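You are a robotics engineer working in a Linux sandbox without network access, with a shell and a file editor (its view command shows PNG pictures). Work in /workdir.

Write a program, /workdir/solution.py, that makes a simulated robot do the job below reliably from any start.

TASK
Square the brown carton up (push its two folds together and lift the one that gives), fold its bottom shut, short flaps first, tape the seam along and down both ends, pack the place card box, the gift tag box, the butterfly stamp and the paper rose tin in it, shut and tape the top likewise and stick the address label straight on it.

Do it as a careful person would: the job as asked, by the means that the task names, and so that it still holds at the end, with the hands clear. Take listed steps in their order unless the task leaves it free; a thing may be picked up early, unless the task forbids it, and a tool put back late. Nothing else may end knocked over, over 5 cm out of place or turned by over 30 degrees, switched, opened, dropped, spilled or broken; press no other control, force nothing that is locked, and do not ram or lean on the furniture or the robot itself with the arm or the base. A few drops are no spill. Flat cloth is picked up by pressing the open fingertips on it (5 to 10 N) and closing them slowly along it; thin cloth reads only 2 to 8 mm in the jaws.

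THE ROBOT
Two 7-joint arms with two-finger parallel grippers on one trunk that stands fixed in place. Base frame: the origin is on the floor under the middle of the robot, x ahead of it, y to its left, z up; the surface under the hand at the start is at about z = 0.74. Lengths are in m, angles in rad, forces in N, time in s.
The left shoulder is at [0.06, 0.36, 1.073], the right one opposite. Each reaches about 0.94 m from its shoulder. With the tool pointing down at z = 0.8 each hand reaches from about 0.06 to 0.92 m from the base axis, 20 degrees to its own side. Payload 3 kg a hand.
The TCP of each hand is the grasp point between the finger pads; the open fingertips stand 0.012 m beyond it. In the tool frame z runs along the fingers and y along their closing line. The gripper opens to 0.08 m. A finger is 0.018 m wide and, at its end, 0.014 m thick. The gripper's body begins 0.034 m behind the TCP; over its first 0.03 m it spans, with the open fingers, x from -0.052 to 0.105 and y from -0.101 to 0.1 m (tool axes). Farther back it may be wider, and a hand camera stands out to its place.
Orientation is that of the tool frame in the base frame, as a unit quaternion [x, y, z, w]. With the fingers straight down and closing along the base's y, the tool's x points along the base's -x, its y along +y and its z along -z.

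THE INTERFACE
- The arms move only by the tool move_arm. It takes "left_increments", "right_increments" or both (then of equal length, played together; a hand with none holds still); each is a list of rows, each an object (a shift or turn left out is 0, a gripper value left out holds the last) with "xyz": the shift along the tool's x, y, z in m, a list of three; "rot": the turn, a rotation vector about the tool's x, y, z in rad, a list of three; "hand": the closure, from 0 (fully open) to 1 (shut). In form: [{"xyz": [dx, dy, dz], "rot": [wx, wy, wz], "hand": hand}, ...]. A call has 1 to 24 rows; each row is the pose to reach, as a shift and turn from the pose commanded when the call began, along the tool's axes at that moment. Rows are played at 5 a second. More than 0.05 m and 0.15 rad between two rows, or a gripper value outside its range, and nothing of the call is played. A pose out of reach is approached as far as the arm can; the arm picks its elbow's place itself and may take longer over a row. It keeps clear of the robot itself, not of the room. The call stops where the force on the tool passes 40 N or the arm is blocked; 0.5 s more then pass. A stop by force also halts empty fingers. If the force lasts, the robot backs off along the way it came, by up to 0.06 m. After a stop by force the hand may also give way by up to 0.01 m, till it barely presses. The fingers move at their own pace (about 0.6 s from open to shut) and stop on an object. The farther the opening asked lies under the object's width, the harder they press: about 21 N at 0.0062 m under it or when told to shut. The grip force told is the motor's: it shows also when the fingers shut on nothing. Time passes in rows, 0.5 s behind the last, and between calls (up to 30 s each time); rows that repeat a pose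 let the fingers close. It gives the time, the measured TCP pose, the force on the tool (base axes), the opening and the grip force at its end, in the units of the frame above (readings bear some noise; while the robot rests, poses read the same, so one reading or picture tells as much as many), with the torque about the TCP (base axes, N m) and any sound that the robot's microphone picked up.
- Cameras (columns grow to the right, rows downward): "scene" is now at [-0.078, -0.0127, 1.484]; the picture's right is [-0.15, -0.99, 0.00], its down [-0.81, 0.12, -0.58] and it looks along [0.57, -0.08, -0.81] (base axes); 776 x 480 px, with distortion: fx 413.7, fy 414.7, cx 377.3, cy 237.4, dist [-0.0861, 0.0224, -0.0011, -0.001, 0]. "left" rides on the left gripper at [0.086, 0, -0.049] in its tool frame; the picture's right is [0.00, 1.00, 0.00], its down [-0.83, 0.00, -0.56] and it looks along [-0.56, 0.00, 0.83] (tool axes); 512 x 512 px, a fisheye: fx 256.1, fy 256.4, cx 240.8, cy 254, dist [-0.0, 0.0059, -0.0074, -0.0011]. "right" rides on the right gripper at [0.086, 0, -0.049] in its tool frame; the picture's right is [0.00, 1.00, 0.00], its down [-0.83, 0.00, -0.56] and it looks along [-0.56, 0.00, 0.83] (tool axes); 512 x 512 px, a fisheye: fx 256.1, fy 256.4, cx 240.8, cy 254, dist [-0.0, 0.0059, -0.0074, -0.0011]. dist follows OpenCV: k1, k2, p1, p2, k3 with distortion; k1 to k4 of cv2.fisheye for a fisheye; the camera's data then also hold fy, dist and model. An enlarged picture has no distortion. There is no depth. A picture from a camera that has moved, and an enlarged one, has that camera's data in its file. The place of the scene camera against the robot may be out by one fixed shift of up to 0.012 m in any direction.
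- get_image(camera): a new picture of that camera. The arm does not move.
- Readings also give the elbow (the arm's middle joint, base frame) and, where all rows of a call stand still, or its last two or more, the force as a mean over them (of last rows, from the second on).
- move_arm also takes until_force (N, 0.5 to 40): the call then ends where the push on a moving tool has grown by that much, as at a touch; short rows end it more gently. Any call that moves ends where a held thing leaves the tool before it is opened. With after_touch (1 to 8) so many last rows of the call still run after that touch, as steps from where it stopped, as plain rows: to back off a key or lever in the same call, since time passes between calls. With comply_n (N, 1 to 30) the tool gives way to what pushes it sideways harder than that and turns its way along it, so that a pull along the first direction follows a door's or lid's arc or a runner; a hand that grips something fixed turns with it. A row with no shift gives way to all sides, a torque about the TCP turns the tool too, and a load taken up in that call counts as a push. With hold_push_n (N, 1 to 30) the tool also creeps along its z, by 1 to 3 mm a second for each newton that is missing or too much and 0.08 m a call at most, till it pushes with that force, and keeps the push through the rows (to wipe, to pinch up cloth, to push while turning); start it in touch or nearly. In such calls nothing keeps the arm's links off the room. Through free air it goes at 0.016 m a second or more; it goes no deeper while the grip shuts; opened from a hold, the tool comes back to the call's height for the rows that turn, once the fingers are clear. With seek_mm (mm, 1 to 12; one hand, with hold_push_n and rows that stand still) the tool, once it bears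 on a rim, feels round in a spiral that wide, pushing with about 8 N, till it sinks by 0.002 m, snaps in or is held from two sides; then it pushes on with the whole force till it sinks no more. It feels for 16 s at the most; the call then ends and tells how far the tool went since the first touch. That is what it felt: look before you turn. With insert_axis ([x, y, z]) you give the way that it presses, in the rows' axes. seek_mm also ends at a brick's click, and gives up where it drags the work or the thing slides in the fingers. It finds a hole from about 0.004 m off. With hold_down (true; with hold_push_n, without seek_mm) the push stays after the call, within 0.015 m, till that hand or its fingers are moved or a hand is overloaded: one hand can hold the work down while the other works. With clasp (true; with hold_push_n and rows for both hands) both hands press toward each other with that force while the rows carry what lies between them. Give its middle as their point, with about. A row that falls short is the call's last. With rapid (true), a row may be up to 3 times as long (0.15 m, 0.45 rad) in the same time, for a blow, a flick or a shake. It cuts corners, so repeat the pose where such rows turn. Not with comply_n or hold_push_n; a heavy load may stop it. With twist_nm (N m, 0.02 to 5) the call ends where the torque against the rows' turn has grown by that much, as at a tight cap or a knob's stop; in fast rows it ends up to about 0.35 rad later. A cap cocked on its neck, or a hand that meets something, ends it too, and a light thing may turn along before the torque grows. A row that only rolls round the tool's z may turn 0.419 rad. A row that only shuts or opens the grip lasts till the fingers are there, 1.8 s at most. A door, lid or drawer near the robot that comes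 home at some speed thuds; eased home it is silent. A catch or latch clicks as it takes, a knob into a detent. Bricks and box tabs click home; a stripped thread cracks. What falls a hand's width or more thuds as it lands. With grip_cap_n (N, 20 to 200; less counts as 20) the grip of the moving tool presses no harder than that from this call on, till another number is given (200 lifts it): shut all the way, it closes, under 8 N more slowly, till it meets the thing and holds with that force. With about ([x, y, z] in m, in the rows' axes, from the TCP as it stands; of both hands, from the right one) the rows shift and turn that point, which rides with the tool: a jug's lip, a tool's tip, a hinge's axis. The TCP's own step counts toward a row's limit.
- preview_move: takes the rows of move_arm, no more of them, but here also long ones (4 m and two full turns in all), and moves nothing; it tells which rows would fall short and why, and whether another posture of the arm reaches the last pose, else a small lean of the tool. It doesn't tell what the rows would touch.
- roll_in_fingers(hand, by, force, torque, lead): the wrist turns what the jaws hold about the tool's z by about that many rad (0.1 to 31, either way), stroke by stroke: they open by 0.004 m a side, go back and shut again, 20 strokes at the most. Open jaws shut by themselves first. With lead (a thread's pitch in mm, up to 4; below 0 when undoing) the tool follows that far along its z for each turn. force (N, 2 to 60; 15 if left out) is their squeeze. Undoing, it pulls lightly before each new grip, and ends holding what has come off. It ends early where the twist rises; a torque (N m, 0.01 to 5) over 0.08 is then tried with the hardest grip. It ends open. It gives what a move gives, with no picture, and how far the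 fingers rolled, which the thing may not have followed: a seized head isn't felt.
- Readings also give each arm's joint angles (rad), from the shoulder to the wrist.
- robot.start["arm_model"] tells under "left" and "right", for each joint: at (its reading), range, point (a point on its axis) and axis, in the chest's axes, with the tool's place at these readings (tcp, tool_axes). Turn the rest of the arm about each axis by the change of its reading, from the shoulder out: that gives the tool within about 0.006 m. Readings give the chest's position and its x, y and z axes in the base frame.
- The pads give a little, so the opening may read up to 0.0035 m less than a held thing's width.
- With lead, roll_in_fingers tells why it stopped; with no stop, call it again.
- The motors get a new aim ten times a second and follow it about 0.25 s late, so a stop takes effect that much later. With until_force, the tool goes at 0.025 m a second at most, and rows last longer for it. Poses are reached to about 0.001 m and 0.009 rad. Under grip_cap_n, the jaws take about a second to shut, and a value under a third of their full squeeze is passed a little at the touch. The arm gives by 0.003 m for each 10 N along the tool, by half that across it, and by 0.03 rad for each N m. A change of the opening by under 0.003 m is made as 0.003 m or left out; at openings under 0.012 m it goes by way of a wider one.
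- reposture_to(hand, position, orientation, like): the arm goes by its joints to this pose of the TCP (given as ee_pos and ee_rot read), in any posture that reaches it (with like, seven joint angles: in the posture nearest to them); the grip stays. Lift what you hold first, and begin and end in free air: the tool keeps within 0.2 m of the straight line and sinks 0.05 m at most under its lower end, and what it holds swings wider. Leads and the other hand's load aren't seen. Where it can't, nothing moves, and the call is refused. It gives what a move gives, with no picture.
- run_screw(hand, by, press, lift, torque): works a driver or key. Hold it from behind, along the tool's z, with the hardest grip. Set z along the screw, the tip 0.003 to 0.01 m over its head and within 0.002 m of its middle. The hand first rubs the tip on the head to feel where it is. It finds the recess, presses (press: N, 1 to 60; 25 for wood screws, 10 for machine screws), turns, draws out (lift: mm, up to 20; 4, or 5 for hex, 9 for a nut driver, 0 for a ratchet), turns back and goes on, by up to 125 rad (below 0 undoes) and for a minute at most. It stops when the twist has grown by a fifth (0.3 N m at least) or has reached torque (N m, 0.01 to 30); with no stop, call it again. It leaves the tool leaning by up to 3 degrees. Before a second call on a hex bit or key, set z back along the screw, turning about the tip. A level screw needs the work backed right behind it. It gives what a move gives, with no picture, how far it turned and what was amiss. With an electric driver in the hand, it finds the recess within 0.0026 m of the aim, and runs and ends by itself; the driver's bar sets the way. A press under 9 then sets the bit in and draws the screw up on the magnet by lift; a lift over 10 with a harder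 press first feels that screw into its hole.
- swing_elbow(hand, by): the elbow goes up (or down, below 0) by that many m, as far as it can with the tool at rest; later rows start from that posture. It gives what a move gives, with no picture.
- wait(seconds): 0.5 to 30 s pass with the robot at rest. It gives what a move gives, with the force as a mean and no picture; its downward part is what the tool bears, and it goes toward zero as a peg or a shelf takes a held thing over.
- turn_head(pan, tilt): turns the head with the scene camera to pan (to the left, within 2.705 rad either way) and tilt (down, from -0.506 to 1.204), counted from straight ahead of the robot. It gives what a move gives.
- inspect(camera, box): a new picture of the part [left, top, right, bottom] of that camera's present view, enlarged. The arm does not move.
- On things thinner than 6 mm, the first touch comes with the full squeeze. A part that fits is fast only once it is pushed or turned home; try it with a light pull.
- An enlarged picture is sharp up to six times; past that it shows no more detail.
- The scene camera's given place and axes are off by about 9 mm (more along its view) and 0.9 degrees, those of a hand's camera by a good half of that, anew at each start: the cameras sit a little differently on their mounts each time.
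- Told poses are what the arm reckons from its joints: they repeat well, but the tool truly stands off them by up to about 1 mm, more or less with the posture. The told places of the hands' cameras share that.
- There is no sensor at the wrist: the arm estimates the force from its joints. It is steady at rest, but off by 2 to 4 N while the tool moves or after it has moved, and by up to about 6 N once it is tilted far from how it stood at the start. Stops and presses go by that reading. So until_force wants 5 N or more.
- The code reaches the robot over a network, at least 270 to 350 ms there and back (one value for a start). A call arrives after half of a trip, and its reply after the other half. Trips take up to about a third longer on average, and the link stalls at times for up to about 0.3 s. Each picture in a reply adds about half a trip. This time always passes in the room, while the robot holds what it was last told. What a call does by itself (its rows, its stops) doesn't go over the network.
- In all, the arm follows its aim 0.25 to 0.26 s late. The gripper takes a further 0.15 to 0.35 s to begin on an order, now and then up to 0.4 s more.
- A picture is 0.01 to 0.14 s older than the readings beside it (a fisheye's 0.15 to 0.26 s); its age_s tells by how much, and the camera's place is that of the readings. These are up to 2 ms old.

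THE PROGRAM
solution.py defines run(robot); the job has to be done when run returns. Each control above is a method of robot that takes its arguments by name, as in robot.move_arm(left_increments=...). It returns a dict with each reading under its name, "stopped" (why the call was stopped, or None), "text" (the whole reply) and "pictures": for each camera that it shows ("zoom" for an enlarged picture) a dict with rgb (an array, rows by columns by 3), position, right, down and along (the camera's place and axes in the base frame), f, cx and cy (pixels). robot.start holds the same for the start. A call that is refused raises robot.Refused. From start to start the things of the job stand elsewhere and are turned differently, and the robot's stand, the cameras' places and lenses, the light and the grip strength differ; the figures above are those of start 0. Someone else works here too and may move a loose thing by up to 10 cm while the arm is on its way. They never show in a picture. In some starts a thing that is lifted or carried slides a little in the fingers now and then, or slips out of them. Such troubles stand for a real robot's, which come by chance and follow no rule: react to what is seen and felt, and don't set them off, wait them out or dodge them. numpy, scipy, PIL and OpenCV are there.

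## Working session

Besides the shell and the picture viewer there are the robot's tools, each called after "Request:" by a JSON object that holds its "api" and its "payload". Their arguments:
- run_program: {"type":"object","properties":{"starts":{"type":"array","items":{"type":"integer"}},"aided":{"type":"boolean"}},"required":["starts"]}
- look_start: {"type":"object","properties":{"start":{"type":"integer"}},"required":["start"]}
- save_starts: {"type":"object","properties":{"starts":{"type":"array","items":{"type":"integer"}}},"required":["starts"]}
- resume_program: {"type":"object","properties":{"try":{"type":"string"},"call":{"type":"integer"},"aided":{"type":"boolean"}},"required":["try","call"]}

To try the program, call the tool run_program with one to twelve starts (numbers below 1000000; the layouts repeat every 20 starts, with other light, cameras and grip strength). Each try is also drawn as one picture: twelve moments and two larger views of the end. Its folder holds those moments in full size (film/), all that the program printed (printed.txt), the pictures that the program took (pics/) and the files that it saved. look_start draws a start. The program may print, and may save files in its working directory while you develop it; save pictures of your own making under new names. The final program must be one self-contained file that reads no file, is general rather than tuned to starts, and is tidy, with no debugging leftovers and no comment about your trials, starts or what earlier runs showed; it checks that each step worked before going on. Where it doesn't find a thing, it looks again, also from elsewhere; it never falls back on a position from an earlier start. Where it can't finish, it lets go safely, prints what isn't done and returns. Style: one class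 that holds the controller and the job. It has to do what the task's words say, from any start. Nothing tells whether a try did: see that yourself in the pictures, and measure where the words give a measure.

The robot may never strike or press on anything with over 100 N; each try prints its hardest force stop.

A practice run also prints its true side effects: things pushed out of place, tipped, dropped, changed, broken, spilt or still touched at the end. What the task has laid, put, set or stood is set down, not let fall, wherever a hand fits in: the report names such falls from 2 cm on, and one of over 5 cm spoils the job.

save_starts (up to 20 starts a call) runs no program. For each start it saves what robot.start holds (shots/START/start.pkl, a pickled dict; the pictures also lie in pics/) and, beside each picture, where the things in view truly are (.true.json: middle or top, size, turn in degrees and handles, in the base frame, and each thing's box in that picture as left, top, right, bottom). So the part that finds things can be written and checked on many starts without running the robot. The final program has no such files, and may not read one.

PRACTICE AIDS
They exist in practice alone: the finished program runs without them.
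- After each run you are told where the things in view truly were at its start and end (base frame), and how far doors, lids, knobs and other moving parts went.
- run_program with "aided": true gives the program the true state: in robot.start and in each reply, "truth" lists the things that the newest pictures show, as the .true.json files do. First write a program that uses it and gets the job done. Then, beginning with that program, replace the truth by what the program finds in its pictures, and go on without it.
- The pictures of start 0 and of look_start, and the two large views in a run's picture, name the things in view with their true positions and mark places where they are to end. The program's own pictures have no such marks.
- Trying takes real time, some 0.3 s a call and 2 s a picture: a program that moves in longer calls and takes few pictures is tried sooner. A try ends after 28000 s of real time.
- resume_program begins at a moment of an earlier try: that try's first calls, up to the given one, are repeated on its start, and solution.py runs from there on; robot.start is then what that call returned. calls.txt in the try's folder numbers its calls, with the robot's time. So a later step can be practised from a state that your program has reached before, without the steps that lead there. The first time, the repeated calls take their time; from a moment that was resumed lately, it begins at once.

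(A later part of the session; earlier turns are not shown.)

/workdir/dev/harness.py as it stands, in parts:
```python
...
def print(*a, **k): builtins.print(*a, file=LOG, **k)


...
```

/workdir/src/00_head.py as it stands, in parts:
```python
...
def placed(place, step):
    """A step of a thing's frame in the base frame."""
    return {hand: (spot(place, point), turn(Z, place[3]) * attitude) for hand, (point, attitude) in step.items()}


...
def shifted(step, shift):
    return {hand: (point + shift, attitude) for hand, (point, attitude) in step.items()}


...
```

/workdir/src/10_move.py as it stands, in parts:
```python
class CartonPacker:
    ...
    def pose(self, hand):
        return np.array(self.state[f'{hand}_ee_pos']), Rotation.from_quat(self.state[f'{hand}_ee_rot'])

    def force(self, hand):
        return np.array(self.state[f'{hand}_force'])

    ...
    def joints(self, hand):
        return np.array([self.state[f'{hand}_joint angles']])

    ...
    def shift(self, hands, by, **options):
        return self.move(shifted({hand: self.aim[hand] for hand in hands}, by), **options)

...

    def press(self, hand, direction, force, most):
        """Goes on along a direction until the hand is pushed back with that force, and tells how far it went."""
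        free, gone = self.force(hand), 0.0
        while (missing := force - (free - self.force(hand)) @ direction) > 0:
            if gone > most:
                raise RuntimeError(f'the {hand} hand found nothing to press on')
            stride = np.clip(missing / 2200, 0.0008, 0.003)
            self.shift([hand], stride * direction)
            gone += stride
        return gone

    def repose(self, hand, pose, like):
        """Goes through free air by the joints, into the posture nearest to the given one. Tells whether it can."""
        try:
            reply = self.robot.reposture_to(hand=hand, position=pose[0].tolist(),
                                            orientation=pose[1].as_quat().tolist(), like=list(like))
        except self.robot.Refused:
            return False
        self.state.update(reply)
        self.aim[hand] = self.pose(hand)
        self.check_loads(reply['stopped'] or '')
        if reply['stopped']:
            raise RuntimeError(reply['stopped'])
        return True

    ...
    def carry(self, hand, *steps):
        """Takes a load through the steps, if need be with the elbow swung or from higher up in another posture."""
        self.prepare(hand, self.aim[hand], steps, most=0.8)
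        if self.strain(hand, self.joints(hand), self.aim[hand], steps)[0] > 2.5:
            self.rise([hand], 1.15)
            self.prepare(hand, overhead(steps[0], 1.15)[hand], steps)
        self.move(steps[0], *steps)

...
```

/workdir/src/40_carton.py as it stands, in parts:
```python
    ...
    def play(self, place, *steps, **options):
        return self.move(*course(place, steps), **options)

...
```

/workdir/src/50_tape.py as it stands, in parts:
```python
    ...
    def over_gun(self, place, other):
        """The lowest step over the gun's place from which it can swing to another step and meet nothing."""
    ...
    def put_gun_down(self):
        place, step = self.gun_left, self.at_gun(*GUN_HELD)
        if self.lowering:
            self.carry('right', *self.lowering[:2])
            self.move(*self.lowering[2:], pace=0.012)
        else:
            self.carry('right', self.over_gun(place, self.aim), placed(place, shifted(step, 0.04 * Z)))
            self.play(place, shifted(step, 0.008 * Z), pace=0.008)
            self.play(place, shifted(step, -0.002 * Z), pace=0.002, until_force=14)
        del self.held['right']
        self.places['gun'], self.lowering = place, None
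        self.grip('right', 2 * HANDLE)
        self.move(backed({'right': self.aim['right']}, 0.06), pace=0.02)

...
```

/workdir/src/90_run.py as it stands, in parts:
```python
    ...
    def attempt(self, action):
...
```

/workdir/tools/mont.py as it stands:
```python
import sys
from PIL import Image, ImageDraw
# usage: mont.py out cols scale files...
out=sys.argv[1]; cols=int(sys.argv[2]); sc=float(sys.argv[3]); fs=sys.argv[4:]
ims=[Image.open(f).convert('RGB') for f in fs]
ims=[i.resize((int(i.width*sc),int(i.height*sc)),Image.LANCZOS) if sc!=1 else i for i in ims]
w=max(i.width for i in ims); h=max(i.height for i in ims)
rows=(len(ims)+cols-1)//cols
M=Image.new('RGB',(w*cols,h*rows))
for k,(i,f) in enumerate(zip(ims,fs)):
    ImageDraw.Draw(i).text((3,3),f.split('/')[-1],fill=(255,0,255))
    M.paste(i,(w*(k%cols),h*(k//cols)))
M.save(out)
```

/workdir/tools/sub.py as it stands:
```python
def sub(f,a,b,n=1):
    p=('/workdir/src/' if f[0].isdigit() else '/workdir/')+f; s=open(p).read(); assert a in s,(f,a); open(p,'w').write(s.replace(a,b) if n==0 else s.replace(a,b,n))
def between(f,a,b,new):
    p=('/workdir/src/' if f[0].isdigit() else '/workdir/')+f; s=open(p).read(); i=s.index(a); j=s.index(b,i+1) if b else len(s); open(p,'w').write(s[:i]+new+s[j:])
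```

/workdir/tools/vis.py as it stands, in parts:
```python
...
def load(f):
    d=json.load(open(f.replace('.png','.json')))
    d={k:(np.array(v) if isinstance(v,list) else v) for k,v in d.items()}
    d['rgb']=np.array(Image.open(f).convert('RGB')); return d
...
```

```bash
cd /workdir; for s in 212 216 218 219; do ls runs/098_start$s/pics | grep png | tail -14 | tr '\n' ' '; echo; done; python3 tools/mont.py m.png 2 0.8 runs/098_start212/film/11_* runs/098_start216/film/11_* runs/098_start218/film/11_* runs/098_start219/film/11_*
```

```text
281_zoom.png 283_right.png 287_zoom.png 290_zoom.png 304_zoom.png 309_zoom.png 322_zoom.png 326_zoom.png 334_zoom.png 337_left.png 340_left.png 349_scene.png 350_zoom.png 352_left.png 
539_scene.png 541_right.png 547_right.png 551_zoom.png 554_scene.png 556_right.png 562_right.png 566_zoom.png 569_scene.png 571_right.png 577_right.png 581_zoom.png 584_scene.png 586_right.png 
344_left.png 352_left.png 362_left.png 368_left.png 376_left.png 382_left.png 388_left.png 396_left.png 406_left.png 412_left.png 420_left.png 426_left.png 432_left.png 439_left.png 
519_zoom.png 522_zoom.png 524_right.png 527_right.png 535_right.png 538_right.png 570_right.png 574_zoom.png 575_zoom.png 578_right.png 581_right.png 588_zoom.png 591_right.png 597_zoom.png 
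```

View /workdir/m.png

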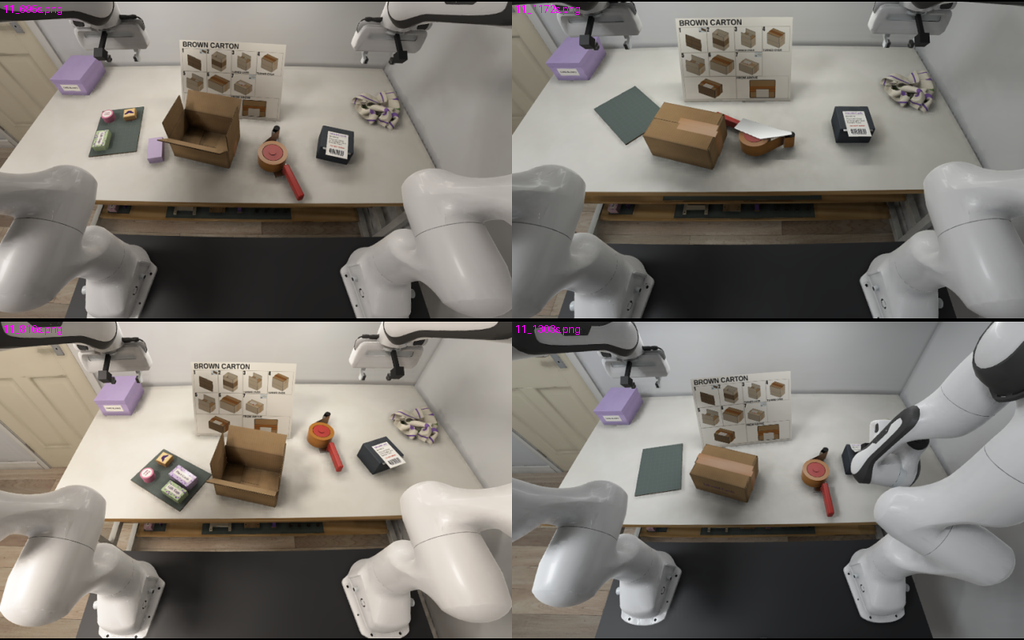

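```bash
cd /workdir && sed -n '536,575p' runs/098_start219/calls.txt | cut -c1-150 | awk '{printf "%s | ", $0} END {print ""}' | cut -c1-2500; python3 tools/build.py 0 14 -v lay_label,peel_label,Q
```

```text
536 1201.8 s get_image | 537 1204.5 s move_arm | 538 1206.8 s move_arm | 539 1208.8 s move_arm | 540 1213.5 s move_arm | 541 1216.1 s move_arm | 542 1216.5 s inspect | 543 1227.4 s move_arm | 544 1229.2 s move_arm | 545 1230.7 s move_arm | 546 1231.8 s move_arm | 547 1238.2 s move_arm | 548 1240.0 s move_arm | 549 1241.5 s move_arm | 550 1242.6 s move_arm | 551 1249.3 s move_arm | 552 1251.1 s move_arm | 553 1252.6 s move_arm | 554 1253.7 s move_arm | 555 1262.6 s move_arm | 556 1264.5 s move_arm | 557 1265.9 s move_arm | 558 1267.0 s move_arm | 559 1269.3 s move_arm | 560 1275.0 s reposture_to | 561 1277.9 s move_arm | 562 1282.2 s move_arm | 563 1284.1 s move_arm | 564 1285.5 s move_arm | 565 1286.6 s move_arm | 566 1289.1 s move_arm | 567 1291.7 s reposture_to | 568 1293.7 s move_arm | 569 1298.0 s move_arm | 570 1299.9 s move_arm | 571 1301.4 s move_arm | 572 1302.5 s move_arm | 
```

Request:
{"api": "run_program", "payload": {"starts": [219], "aided": true}}

```text
start 219: the program ran to its end; ended at 1472 s after 658 calls; force stops 2, the hardest at 46 N; side effects: none; picture: runs/099_start219/film.png
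truly, at the start (base frame, m): brown carton middle [0.356, 0.149, 0.742], turned -85.0 degrees; place card box middle [0.442, 0.388, 0.762], turned 100.0 degrees; brown carton inside top [0.312, 0.146, 0.818], turned -85.0 degrees; gift tag box middle [0.423, 0.48, 0.76], turned 100.0 degrees; butterfly stamp middle [0.572, 0.41, 0.759], turned 105.0 degrees; paper rose tin middle [0.556, 0.502, 0.762], turned 100.0 degrees; address label middle [0.468, -0.418, 0.815], turned -94.0 degrees; carton leaflet middle [0.722, 0.074, 0.873], turned -83.0 degrees; brown carton back top flap middle [0.457, 0.008, 0.751], turned to 0.0 degrees (shut 90.0, open 0.0); order board middle [0.495, 0.444, 0.743], turned 100.0 degrees; brown carton back wall middle [0.369, 0.0, 0.751], turned to 178.0 degrees (shut 90.0, open 0.0); brown carton front top flap middle [0.445, 0.157, 0.742], turned to 0.0 degrees (shut 90.0, open 0.0); brown carton left top flap middle [0.438, 0.192, 0.748], turned to 0.0 degrees (shut 90.0, open 0.0); brown carton left wall middle [0.353, 0.184, 0.748], turned to 2.0 degrees (shut 90.0, open 0.0); red parcel tape gun middle [0.402, -0.231, 0.769], turned 0.0 degrees; brown carton back bottom flap middle [0.28, -0.008, 0.751], turned to 0.0 degrees (shut 90.0, open 0.0)
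truly, at the end (base frame, m): brown carton middle [0.504, 0.121, 0.792], turned -107.0 degrees; paper rose tin middle [0.418, 0.142, 0.819], turned -82.0 degrees; address label middle [0.464, 0.13, 0.845], turned -17.0 degrees; label feeder middle [0.494, -0.42, 0.777], turned -94.0 degrees; brown carton left top flap middle [0.453, 0.21, 0.839], turned to 90.0 degrees (shut 90.0, open 0.0); brown carton left wall middle [0.463, 0.247, 0.792], turned to 87.5 degrees (shut 90.0, open 0.0); order board middle [0.495, 0.444, 0.743], turned 100.0 degrees; brown carton front top flap middle [0.468, 0.132, 0.843], turned to 90.3 degrees (shut 90.0, open 0.0); red parcel tape gun middle [0.401, -0.23, 0.769], turned 3.0 degrees; brown carton back top flap middle [0.392, 0.149, 0.843], turned to 90.1 degrees (shut 90.0, open 0.0); carton leaflet middle [0.722, 0.074, 0.873], turned -83.0 degrees; tea towel middle [0.695, -0.686, 0.756], its own corners [[0.67, -0.613, 0.741], [0.567, -0.709, 0.741], [0.812, -0.739, 0.744], [0.743, -0.571, 0.742]], 28% lying open; brown carton back wall middle [0.356, 0.16, 0.792], turned to 92.5 degrees (shut 90.0, open 0.0)
truly, parts that move: brown carton back top flap turns from 90 (shut) to 0 (open) degrees: 0 at the start, -85.6 to 90.3 on the way, 90.1 at the end; brown carton back wall turns from 90 (shut) to 0 (open) degrees: 178 at the start, 45.5 to 178 on the way, 92.5 at the end; brown carton front top flap turns from 90 (shut) to 0 (open) degrees: 0 at the start, -86.6 to 90.3 on the way, 90.3 at the end; brown carton left top flap turns from 90 (shut) to 0 (open) degrees: 0 at the start, 0 to 165.9 on the way, 90 at the end; brown carton left wall turns from 90 (shut) to 0 (open) degrees: 2 at the start, 2 to 134.5 on the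 way, 87.5 at the end; brown carton back bottom flap turns from 90 (shut) to 0 (open) degrees: 0 at the start, 0 to 90.4 on the way, 90 at the end; brown carton right wall turns from 90 (shut) to 0 (open) degrees: 2 at the start, 2 to 134.5 on the way, 87.5 at the end; brown carton right top flap turns from 90 (shut) to 0 (open) degrees: -0 at the start, -0 to 170.1 on the way, 90.4 at the end
```

```bash
cd /workdir && grep -v "^    \|INHAND\|taped" runs/099_start219/log.txt | cut -c1-215 | head -70
```

```text
== 1 find the things: call 20 t 34   wall -0.82
== 2 square the carton up: call 64 t 167 [ 0.454  0.068  0.74  -0.365] rw75 carton 0.8 -10.7 -0.4
== 3 stand it bottom up: call 81 t 206 [  0.46    0.145   0.74  -15.   ] rw88 carton 1.5 -1.5 0.0
== 4 fold the bottom shut: call 102 t 258 [  0.46    0.145   0.74  -15.   ] bbf45 btf1 fbf43 lbf91 rbf91 rw87 carton 0.0 -0.5 0.0
TROUBLE at call 154 t 355 ['<lambda>:1415', 'tape_half:1407', 'stroke:1382', 'press:378']
TROUBLE left [0.478 0.215 0.933] [ 0.5  1.2 18. ] [-1.44  1.15  1.58  2.5  -0.92  0.96 -0.99]
TROUBLE right [ 0.396 -0.122  0.979] [ 1.6 -7.1 -3.6] [-1.26  1.4   1.39  2.41 -0.01  1.14 -3.23]
Trouble: the right hand found nothing to press on.
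  #157 STRAIN carry right 9.00 -> 12.00 (best 2.15) [-1.5  1.5  1.5  2.5 -0.   1.3 -3.1]
  #159 repose right ['carry', 'prepare'] [ 0.8 -0.6 -0.4  2.6 -0.8  0.7 -2.2] it found no way there; nothing moved
  #161 STOP stopped in row 5 (right hand): the force on the tool passed its limit at 40 N (the readings are from after the stop); th ['let_go', 'put_gun_down', 'play', 'move']
Trouble in letting go: stopped in row 5 (right hand): the force on the tool passed its limit at 40 N (the readings are from after the stop); the commanded pose is now the measured one.
  #165 STOP stopped in row 3 (right hand): the force on the tool passed its limit at 46 N (the readings are from after the stop); th ['let_go', 'put_gun_down', 'play', 'move']
  #206 STRAIN carry right 9.00 -> 12.79 (best 0.92) [-1.5  1.3  1.7  2.4  0.   1.4 -2.7]
  #208 repose right ['carry', 'prepare'] [ 0.8 -0.6 -0.4  2.6 -0.8  0.7 -2.2] it found no way there; nothing moved
  #292 STRAIN carry right 9.00 -> 1.02 (best 0.77) [-1.4  1.5  1.7  2.4 -0.2  1.4 -2.5]
== 5 tape the bottom: call 308 t 683 [  0.459   0.145   0.74  -14.866] bbf90 fbf90 lbf90 rbf90 rw87 carton -0.4 -0.7 0.1
== 6 turn the carton over: call 341 t 760 [  0.43   0.14   0.74 -15.  ] bbf90 fbf90 lbf89 ltf1 rbf89 rw87 carton 1.0 1.5 0.0
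== 7 spread the top flaps: call 351 t 791 [  0.43   0.14   0.74 -15.  ] bbf90 btf-42 fbf90 ftf-43 lbf89 ltf1 rbf89 rw87 carton -1.5 1.5 0.0
== 8 pack the place card box: call 366 t 823 [  0.43   0.14   0.74 -15.  ] bbf90 btf-42 fbf90 ftf-43 lbf89 ltf1 rbf89 rw87 carton -2.0 2.0 0.0
== 9 pack the gift tag box: call 382 t 856 [  0.43   0.14   0.74 -15.  ] bbf90 btf-42 fbf90 ftf-43 lbf89 ltf1 rbf89 rw87 carton -2.0 2.0 0.0
== 10 pack the butterfly stamp: call 397 t 887 [  0.43   0.14   0.74 -15.  ] bbf90 btf-42 fbf90 ftf-43 lbf89 ltf1 rbf89 rw87 carton -2.0 2.0 0.0
== 11 pack the paper rose tin: call 412 t 918 [  0.43   0.14   0.74 -15.  ] bbf90 btf-42 fbf90 ftf-43 lbf89 ltf1 rbf89 rw87 carton -2.0 2.0 0.0
  #421 STRAIN fold_long_flaps right 2.17 -> 1.19 (best 1.19) [ 1.  -0.2  0.1  2.3  0.   1.   1.4]
== 12 fold the top shut: call 432 t 974 [  0.43   0.14   0.74 -15.  ] bbf90 btf45 fbf90 ftf44 lbf89 ltf88 rbf89 rtf90 rw87 carton -1.0 1.0 0.0
  #450 STOP stopped in row 6 (right hand): the held thing left the tool; the commanded pose is now the measured one ['stroke', 'take_gun', 'shift', 'move']
TROUBLE at call 450 t 1014 ['<lambda>:1415', 'tape_half:1407', 'stroke:1372', 'take_gun:1273', 'shift:368', 'move:345', 'check_loads:365']
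TROUBLE left [0.448 0.206 0.862] [ 0.1 -0.3  8.9] [-1.43  1.42  1.42  2.56 -1.3   1.05 -0.83]
TROUBLE right [ 0.458 -0.243  0.818] [ 1.  -0.4  0.8] [-1.24  0.81  1.28  2.72 -2.27  0.84 -1.16]
Trouble: the gun slipped out of the right hand.
  #522 STRAIN turn_on left 1.89 -> 2.57 (best 0.58) [-1.  -0.4  1.2  2.3  0.4  1.1 -2.6]
  #586 STRAIN carry right 9.00 -> 1.05 (best 1.02) [-1.6  1.5  1.6  2.6 -0.3  1.3 -2.6]
== 13 tape the top: call 616 t 1371 [  0.428   0.14    0.74  -17.041] bbf90 btf90 fbf90 ftf90 lbf89 ltf90 rbf89 rtf90 rw87 carton -0.6 -0.5 -0.0
  #617 STRAIN peel_label right 3.93 -> 2.18 (best 1.76) [-2.2  0.8  2.   2.6 -1.3  0.6 -0.7]
  #620 peel_label:1513 r[ 0.5 -0.1  0.7] 0.032   [-1.9  0.8  1.2  2.8 -2.5  0.5  0.1]
  #621 peel_label:1514 r[ 3.  -1.3  0.2] 0.012   [-2.   0.8  1.3  2.8 -2.5  0.5  0. ]
  #622 peel_label:1515 r[ 1.4 -0.4  0.8] 0.000   [-2.   0.8  1.3  2.8 -2.5  0.5  0. ]
  #623 peel_label:1516 r[ 1.2 -1.4 -0.8] 0.000   [-2.6  0.4  2.1  2.9 -2.2  0.1  0. ]
  #624 peel_label:1518 r[ 0.9 -0.3 -0.3] 0.000   [-2.4  0.6  2.1  2.7 -1.1  0.4 -0.8]
  #628 lay_label:1543 r[ 1.5 -1.7  2.1] 0.000   [ 0.1  0.6  0.6  2.3 -0.9 -0.1 -1.4]
  #630 lay_label:1545 l[1.1 0.9 1. ] 0.019   [-1.3  1.4  1.3  2.4 -1.   0.9 -1. ]
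  #631 lay_label:1546 l[0.5 1.3 2.2] 0.019   [-1.3  1.4  1.3  2.4 -1.   0.9 -1. ]
  #632 lay_label:1546 l[-0.7  1.1  8.6] 0.019   [-1.3  1.4  1.3  2.4 -1.1  0.9 -1. ]
  #633 lay_label:1546 l[-1.9  1.4 15.1] 0.019   [-1.3  1.4  1.3  2.4 -1.1  0.9 -1. ]
  #637 lay_label:1548 l[ 0.6  0.2 -0.5] 0.019   [-1.4  1.4  1.4  2.5 -1.   0.9 -1.1]
  #642 see laid label True score 0.58 moved [-2.8  0.9  0. ] err laid l -2.0 -1.2 -0.0
  #656 see laid label True score 0.58 moved [-0.3 -0.3  0. ] err laid l -2.4 -0.5 -0.0
== 14 stick the label on: call 657 t 1470 [  0.43    0.14    0.74  -17.312] bbf90 btf90 fbf90 ftf90 lbf89 ltf90 rbf89 rtf90 rw87 carton 0.0 -0.5 -0.3
LABEL off [ 3. -3.  2.] yaw 0.0 [0.845, 0.845]
```

```bash
cd /workdir && grep "INHAND\|taped" runs/099_start219/log.txt | cut -c1-150 | head -16; python3 - <<'EOF'
import pickle,numpy as np
np.set_printoptions(precision=3,suppress=True,linewidth=200)
j=pickle.load(open('/workdir/runs/099_start219/joints.pkl','rb'))[0]
for e in j:
    if 134<=e['n']<=170 and ('right_increments' in e['k'] or e['k'].get('hand')=='right'):
        a=e['after']['right']; print(e['n'],e['stack'][-3][:6],a[1],np.round(a[0],1),np.round(a[4]),np.round(e['after']['left'][4]))
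EOF
```

```text
  #104 taped False carton 0.3 1.4 0.0
  #130 INHAND gun [  9. -17.  46. -62.  -1. -15.] tilt 7 gap 0.0214 take_gun
  #131 INHAND gun [  8. -16.  47. -60.  -2. -18.] tilt 95 gap 0.0216 stroke
  #133 INHAND gun [ 13. -15.  45. -63.  -3. -10.] tilt 92 gap 0.0216 stroke
  #139 INHAND gun [ 13. -17.  44. -64.   1.  -9.] tilt 90 gap 0.0214 stroke
  #145 INHAND gun [ 13. -16.  45. -64.  -2. -10.] tilt 89 gap 0.0216 press
  #147 INHAND gun [ 13. -13.  45. -63.  -3. -10.] tilt 86 gap 0.0218 press
  #149 INHAND gun [  9. -13.  47. -61.  -4. -16.] tilt 87 gap 0.0220 press
  #151 INHAND gun [  6. -12.  49. -59.  -5. -20.] tilt 87 gap 0.0220 press
  #153 INHAND gun [  3. -12.  49. -57.  -6. -23.] tilt 88 gap 0.0220 press
  #156 INHAND gun [  5. -13.  49. -60.  -4. -20.] tilt 87 gap 0.0218 let_go
  #160 INHAND gun [  8. -15.  48. -62.  -2. -14.] tilt 8 gap 0.0216 put_gun_down
  #161 INHAND gun [ 14. -17.  42. -64.  -2. -11.] tilt 0 gap 0.0218 put_gun_down
  #162 INHAND gun [  3. -17.  47. -57.   1. -24.] tilt 15 gap 0.0218 let_go
  #163 INHAND gun [  8. -16.  46. -61.   1. -17.] tilt 8 gap 0.0216 put_gun_down
  #164 INHAND gun [ 13. -17.  42. -63.  -1. -11.] tilt 0 gap 0.0216 put_gun_down
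134 stroke [0.455 0.095 1.109] [-0.4  0.9  1.4  1.7  0.1  1.3 -2.3] [-0. -5. -2.] [-1.  1. 18.]
135 press [0.456 0.095 1.107] [-0.4  0.9  1.4  1.7  0.1  1.3 -2.3] [ 1. -4. -2.] [-1.  1. 18.]
136 press [0.455 0.095 1.103] [-0.4  0.9  1.4  1.7  0.1  1.3 -2.3] [ 1. -4. -2.] [-1.  1. 18.]
137 press [0.456 0.095 1.102] [-0.4  1.   1.4  1.7  0.1  1.3 -2.3] [ 0. -5.  4.] [ 0.  1. 18.]
138 press [0.456 0.096 1.101] [-0.4  1.   1.4  1.7  0.1  1.3 -2.3] [ 1. -5.  6.] [ 0.  1. 18.]
139 stroke [ 0.408 -0.076  1.066] [-1.1  1.1  1.6  2.3  0.1  1.2 -2.7] [ 1. -4. -1.] [ 0.  1. 18.]
140 stroke [ 0.392 -0.134  0.999] [-1.3  1.3  1.4  2.4  0.   1.2 -3.2] [ 2. -4. -2.] [-0.  2. 18.]
141 stroke [ 0.39  -0.145  0.978] [-1.3  1.4  1.4  2.4 -0.   1.2 -3.2] [ 1. -5. -2.] [ 0.  1. 18.]
142 press [ 0.391 -0.142  0.979] [-1.3  1.4  1.4  2.4 -0.   1.2 -3.2] [ 1. -6. -3.] [ 0.  1. 18.]
143 press [ 0.392 -0.14   0.979] [-1.3  1.4  1.4  2.4 -0.   1.2 -3.2] [ 2. -6. -4.] [ 0.  1. 18.]
144 press [ 0.392 -0.139  0.979] [-1.3  1.4  1.4  2.4 -0.   1.2 -3.2] [ 1. -9. -3.] [ 1.  1. 18.]
145 press [ 0.392 -0.137  0.979] [-1.3  1.4  1.4  2.4 -0.   1.2 -3.2] [ 1. -9. -3.] [ 0.  2. 18.]
146 press [ 0.392 -0.137  0.979] [-1.3  1.4  1.4  2.4 -0.   1.2 -3.2] [ 1. -9. -4.] [ 0.  2. 18.]
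147 press [ 0.393 -0.135  0.979] [-1.3  1.4  1.4  2.4 -0.   1.2 -3.2] [ 2. -7. -4.] [ 0.  1. 18.]
148 press [ 0.394 -0.134  0.979] [-1.3  1.4  1.4  2.4 -0.   1.2 -3.2] [ 2. -8. -4.] [-0.  2. 18.]
149 press [ 0.394 -0.131  0.979] [-1.3  1.4  1.4  2.4 -0.   1.2 -3.2] [ 1. -7. -4.] [ 0.  1. 18.]
150 press [ 0.394 -0.129  0.979] [-1.3  1.4  1.4  2.4 -0.   1.2 -3.2] [ 1. -7. -4.] [ 0.  1. 18.]
151 press [ 0.395 -0.128  0.979] [-1.3  1.4  1.4  2.4 -0.   1.2 -3.2] [ 1. -6. -4.] [ 0.  2. 18.]
152 press [ 0.396 -0.126  0.979] [-1.3  1.4  1.4  2.4 -0.   1.2 -3.2] [ 1. -7. -4.] [ 0.  1. 18.]
153 press [ 0.395 -0.124  0.979] [-1.3  1.4  1.4  2.4 -0.   1.1 -3.2] [ 2. -7. -4.] [ 0.  1. 18.]
154 press [ 0.396 -0.122  0.979] [-1.3  1.4  1.4  2.4 -0.   1.1 -3.2] [ 2. -7. -4.] [ 0.  1. 18.]
156 let_go [ 0.38  -0.18   1.039] [-1.5  1.4  1.5  2.5  0.1  1.3 -3.2] [ 2. -3. -4.] [ 0.  2. 18.]
157 carry [ 0.381 -0.181  1.038] [-1.5  1.5  1.5  2.5 -0.   1.3 -3.1] [ 2. -3. -3.] [ 0.  1. 18.]
158 carry [ 0.38  -0.181  1.151] [-1.5  1.4  1.8  2.4  0.2  1.3 -3. ] [ 2. -6. -4.] [ 0.  3. 17.]
159 carry [ 0.38  -0.181  1.151] [-1.5  1.4  1.8  2.4  0.2  1.3 -3. ] [ 2. -6. -4.] [ 0.  3. 17.]
160 put_gu [ 0.455 -0.241  0.817] [-2.4 -0.2  2.7  2.6 -2.5  0.2 -0.2] [ 1. -1. -1.] [-1. -1. 20.]
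161 put_gu [ 0.457 -0.241  0.796] [-2.3 -0.3  2.6  2.5 -2.7  0.2  0. ] [ 1. -0.  3.] [-0.  1. 11.]
162 let_go [ 0.441 -0.299  0.855] [-2.3 -0.1  2.4  2.7 -2.6  0.2 -0.3] [ 2. -0. -5.] [-0.  1. 10.]
163 put_gu [ 0.456 -0.239  0.817] [-2.2 -0.3  2.5  2.5 -2.6  0.2 -0.1] [ 0.  0. -1.] [-2.  0. 11.]
164 put_gu [ 0.456 -0.239  0.796] [-2.3 -0.3  2.6  2.5 -2.7  0.2  0. ] [-2. -5. 33.] [ 0.  0. 10.]
165 put_gu [ 0.456 -0.239  0.796] [-2.2 -0.3  2.6  2.5 -2.7  0.2  0. ] [1. 0. 0.] [-1.  2.  9.]
166 put_gu [ 0.456 -0.239  0.796] [-2.2 -0.3  2.6  2.5 -2.7  0.2  0. ] [ 1. -1.  0.] [-1.  0.  9.]
167 let_go [ 0.422 -0.237  0.845] [-2.  -0.1  2.3  2.7 -2.4  0.2 -0.4] [ 2. -1.  0.] [-1.  2.  9.]
169 let_go [ 0.512 -0.249  1.08 ] [-2.1  0.6  2.4  2.6 -1.1  0.6 -2. ] [ 1.  0. -1.] [2. 0. 2.]
```

```bash
cd /workdir && python3 - <<'EOF'
exec(open('/workdir/tools/sub.py').read())
between('10_move.py', "    def press(self", "    def repose(", '''    def press(self, hand, direction, force, most):
        """Goes on along a direction until the hand is pushed back with that force or the work gives way.

        Tells how far it went."""
        free, gone, given = self.force(hand), 0.0, 0.0
        while (missing := force - (free - self.force(hand)) @ direction) > 0 and given < 0.0025:
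            if gone > most:
                raise RuntimeError(f'the {hand} hand found nothing to press on')
            stride = np.clip(missing / 2200, 0.0008, 0.003)
            self.shift([hand], stride * direction)
            gone, given = gone + stride, given + stride * (missing < force / 2)
        return gone

''')
sub('50_tape.py', """            self.carry('right', self.over_gun(place, self.aim), placed(place, shifted(step, 0.04 * Z)))
            self.play(place, shifted(step, 0.008 * Z), pace=0.008)
            self.play(place, shifted(step, -0.002 * Z), pace=0.002, until_force=14)
""", """            self.carry('right', self.over_gun(place, self.aim), placed(place, shifted(step, 0.05 * Z)))
            self.play(place, shifted(step, -0.002 * Z), pace=0.0025, until_force=14)
""")
EOF
cat > dev/x35.py <<'EOF'

def EXTRA(s):
    s.held = {'right': 'label'}
    print('joints', s.joints('right'), s.pose('right')[0], s.pose('right')[1].as_quat())
    print(s.attempt(s.lay_label))
EOF
python3 tools/build.py 13 13 -r 099 -v lay_label,P,Q -x dev/x35.py
```

```text
resume 099_start219 call 616
```

Request:
{"api": "resume_program", "payload": {"try": "098_start219", "call": 542, "aided": true}}

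```text
start 219: the program ran to its end; ended at 1255 s after 61 calls; force stops 0; side effects: oc label is still touched; picture: runs/100_start219/film.png
truly, at the start (base frame, m): brown carton middle [0.356, 0.149, 0.742], turned -85.0 degrees; place card box middle [0.442, 0.388, 0.762], turned 100.0 degrees; brown carton inside top [0.312, 0.146, 0.818], turned -85.0 degrees; gift tag box middle [0.423, 0.48, 0.76], turned 100.0 degrees; butterfly stamp middle [0.572, 0.41, 0.759], turned 105.0 degrees; paper rose tin middle [0.556, 0.502, 0.762], turned 100.0 degrees; address label middle [0.468, -0.418, 0.815], turned -94.0 degrees; carton leaflet middle [0.722, 0.074, 0.873], turned -83.0 degrees; brown carton back top flap middle [0.457, 0.008, 0.751], turned to 0.0 degrees (shut 90.0, open 0.0); order board middle [0.495, 0.444, 0.743], turned 100.0 degrees; brown carton back wall middle [0.369, 0.0, 0.751], turned to 178.0 degrees (shut 90.0, open 0.0); brown carton front top flap middle [0.445, 0.157, 0.742], turned to 0.0 degrees (shut 90.0, open 0.0); brown carton left top flap middle [0.438, 0.192, 0.748], turned to 0.0 degrees (shut 90.0, open 0.0); brown carton left wall middle [0.353, 0.184, 0.748], turned to 2.0 degrees (shut 90.0, open 0.0); red parcel tape gun middle [0.402, -0.231, 0.769], turned 0.0 degrees; brown carton back bottom flap middle [0.28, -0.008, 0.751], turned to 0.0 degrees (shut 90.0, open 0.0)
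truly, at the end (base frame, m): brown carton middle [0.502, 0.12, 0.792], turned -108.0 degrees; place card box middle [0.438, 0.133, 0.759], turned -108.0 degrees; brown carton inside top [0.429, 0.144, 0.748], turned -108.0 degrees; gift tag box middle [0.439, 0.134, 0.789], turned -108.0 degrees; butterfly stamp middle [0.467, 0.124, 0.816], turned -108.0 degrees; paper rose tin middle [0.413, 0.142, 0.819], turned -83.0 degrees; address label middle [0.478, 0.112, 1.0], turned -23.0 degrees; brown carton front top flap middle [0.466, 0.132, 0.843], turned to 90.3 degrees (shut 90.0, open 0.0); brown carton right top flap middle [0.404, 0.071, 0.838], turned to 91.4 degrees (shut 90.0, open 0.0); brown carton back top flap middle [0.391, 0.15, 0.843], turned to 90.3 degrees (shut 90.0, open 0.0); brown carton left top flap middle [0.453, 0.21, 0.839], turned to 90.4 degrees (shut 90.0, open 0.0); brown carton right wall middle [0.394, 0.034, 0.792], turned to 87.5 degrees (shut 90.0, open 0.0); brown carton back wall middle [0.354, 0.161, 0.792], turned to 92.5 degrees (shut 90.0, open 0.0); brown carton left wall middle [0.463, 0.247, 0.792], turned to 87.5 degrees (shut 90.0, open 0.0); brown carton front bottom flap middle [0.466, 0.132, 0.742], turned to 90.0 degrees (shut 90.0, open 0.0); brown carton back bottom flap middle [0.391, 0.15, 0.742], turned to 90.0 degrees (shut 90.0, open 0.0)
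truly, parts that move: brown carton back top flap turns from 90 (shut) to 0 (open) degrees: 0 at the start, -86.6 to 90.3 on the way, 90.3 at the end; brown carton back wall turns from 90 (shut) to 0 (open) degrees: 178 at the start, 46.5 to 178 on the way, 92.5 at the end; brown carton front top flap turns from 90 (shut) to 0 (open) degrees: 0 at the start, -86.3 to 90.3 on the way, 90.3 at the end; brown carton left top flap turns from 90 (shut) to 0 (open) degrees: 0 at the start, 0 to 168.3 on the way, 90.4 at the end; brown carton left wall turns from 90 (shut) to 0 (open) degrees: 2 at the start, 2 to 133.5 on the way, 87.5 at the end; brown carton back bottom flap turns from 90 (shut) to 0 (open) degrees: 0 at the start, 0 to 90.3 on the way, 90 at the end; brown carton front bottom flap turns from 90 (shut) to 0 (open) degrees: 0 at the start, 0 to 90.3 on the way, 90 at the end; brown carton left bottom flap turns from 90 (shut) to 0 (open) degrees: 0 at the start, 0 to 166.7 on the way, 89.7 at the end
```

```bash
cd /workdir && grep -v "TROUBLE left" runs/100_start219/log.txt | cut -c1-170 | head -30; echo; grep -c "found no way" runs/100_start219/log.txt;  grep -h " repose " runs/09[0-9]*/log.txt | sed 's/#[0-9]* //' | cut -c1-45 | sort | uniq -c | sort -rn | head -8
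```

```text
joints [[-1.29  -0.164  0.988  2.218 -2.569 -0.466  0.923]] [ 0.536 -0.416  1.05 ] [-0.653  0.695 -0.222  0.204]
  #617 repose right ['hover', 'prepare'] [-0.5  0.8  1.5  2.1 -1.1  0.5 -1.3] it found no way there; nothing moved
  #618 repose right ['hover', 'prepare'] [-0.5  0.5  1.3  2.2 -0.5  0.3 -1.7] it found no way there; nothing moved
  #619 repose right ['hover', 'prepare'] [-0.3  0.3  1.2  2.2  0.   0.3 -2.1] it found no way there; nothing moved
  #620 repose right ['hover', 'prepare'] [ 0.2  0.1  0.7  2.2  0.5  0.3 -2.4] it found no way there; nothing moved
  #621 repose right ['hover', 'prepare'] [ 0.7  0.1  0.2  2.2  0.6  0.3 -2.5] it found no way there; nothing moved
  #622 repose right ['hover', 'prepare'] [ 1.3  0.1 -0.4  2.2  0.8  0.4 -2.6] it found no way there; nothing moved
  #623 repose right ['hover', 'prepare'] [-1.5 -0.2  2.4  2.1  0.9  0.4 -2.6] it found no way there; nothing moved
  #624 repose right ['hover', 'prepare'] [-0.5  1.5  1.8  2.1 -1.6  1.1 -1.2] it found no way there; nothing moved
  #625 repose right ['hover', 'prepare'] [ 1.8  0.2 -1.   2.1  0.9  0.5 -2.7] it found no way there; nothing moved
  #626 repose right ['hover', 'prepare'] [ 2.6 -1.1 -1.6  2.1 -1.3  0.7 -1.2] it found no way there; nothing moved
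  #627 repose right ['hover', 'prepare'] [-1.  -0.4  1.8  2.1  1.2  0.6 -2.8] it found no way there; nothing moved
  #628 repose right ['hover', 'prepare'] [-2.7 -0.1 -2.7  2.2  0.6  0.3 -2.5] it found no way there; nothing moved
  #629 repose right ['hover', 'prepare'] [ 2.2  0.6 -1.5  2.1  1.4  0.8 -2.9] it found no way there; nothing moved
  #630 repose right ['hover', 'prepare'] [ 2.7 -1.6 -1.3  2.1 -1.7  1.2 -1.2] it found no way there; nothing moved
  #631 repose right ['hover', 'prepare'] [ 2.6 -0.6 -1.8  2.2 -0.8  0.4 -1.5] it found no way there; nothing moved
  #632 repose right ['hover', 'prepare'] [ 2.8 -0.3 -1.9  2.2 -0.2  0.3 -1.9] it found no way there; nothing moved
  #632 STRAIN lay_label right 9.00 -> 9.90 (best 0.00) [-1.3 -0.2  1.   2.2 -2.6 -0.5  0.9]
TROUBLE at call 633 t 1227 ['lay_label:1543', 'approach:970', 'hover:963', 'move:353']
TROUBLE right [0.473 0.068 1.05 ] [ 1.2 -1.2  0.9] [ 0.4   0.32  0.32  1.71 -2.87 -0.57  0.95]
Trouble: the right hand fell short of its pose.
  #638 repose right ['hover', 'prepare'] [-0.5  0.8  1.5  2.1 -1.1  0.5 -1.3] it found no way there; nothing moved
  #639 repose right ['hover', 'prepare'] [-0.5  0.5  1.3  2.2 -0.5  0.3 -1.7] it found no way there; nothing moved
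  #640 repose right ['hover', 'prepare'] [-0.3  0.3  1.2  2.2  0.   0.3 -2.1] it found no way there; nothing moved
  #641 repose right ['hover', 'prepare'] [ 0.2  0.1  0.7  2.2  0.5  0.3 -2.4] it found no way there; nothing moved
  #642 repose right ['hover', 'prepare'] [ 0.7  0.1  0.2  2.2  0.6  0.3 -2.5] it found no way there; nothing moved
  #643 repose right ['hover', 'prepare'] [ 1.3  0.1 -0.4  2.2  0.8  0.4 -2.6] it found no way there; nothing moved
  #644 repose right ['hover', 'prepare'] [-0.5  1.5  1.8  2.1 -1.6  1.1 -1.2] it found no way there; nothing moved
  #645 repose right ['hover', 'prepare'] [-1.5 -0.2  2.4  2.1  0.9  0.4 -2.6] it found no way there; nothing moved
  #646 repose right ['hover', 'prepare'] [ 1.8  0.2 -1.   2.1  0.9  0.5 -2.7] it found no way there; nothing moved

46
      9   repose right ['hover', 'prepare'] [ 0.3  1.
      6   repose right ['hover', 'prepare'] [-2.7 -0.
      6   repose right ['hover', 'prepare'] [ 0.2  1.
      5   repose right ['carry', 'prepare'] [ 0.9 -0.
      3   repose right ['hover', 'prepare'] [-2.9 -1.
      3   repose right ['hover', 'prepare'] [-2.8 -1.
      3   repose right ['hover', 'prepare'] [-2.7 -1.
      3   repose right ['hover', 'prepare'] [ 0.9  0.
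```

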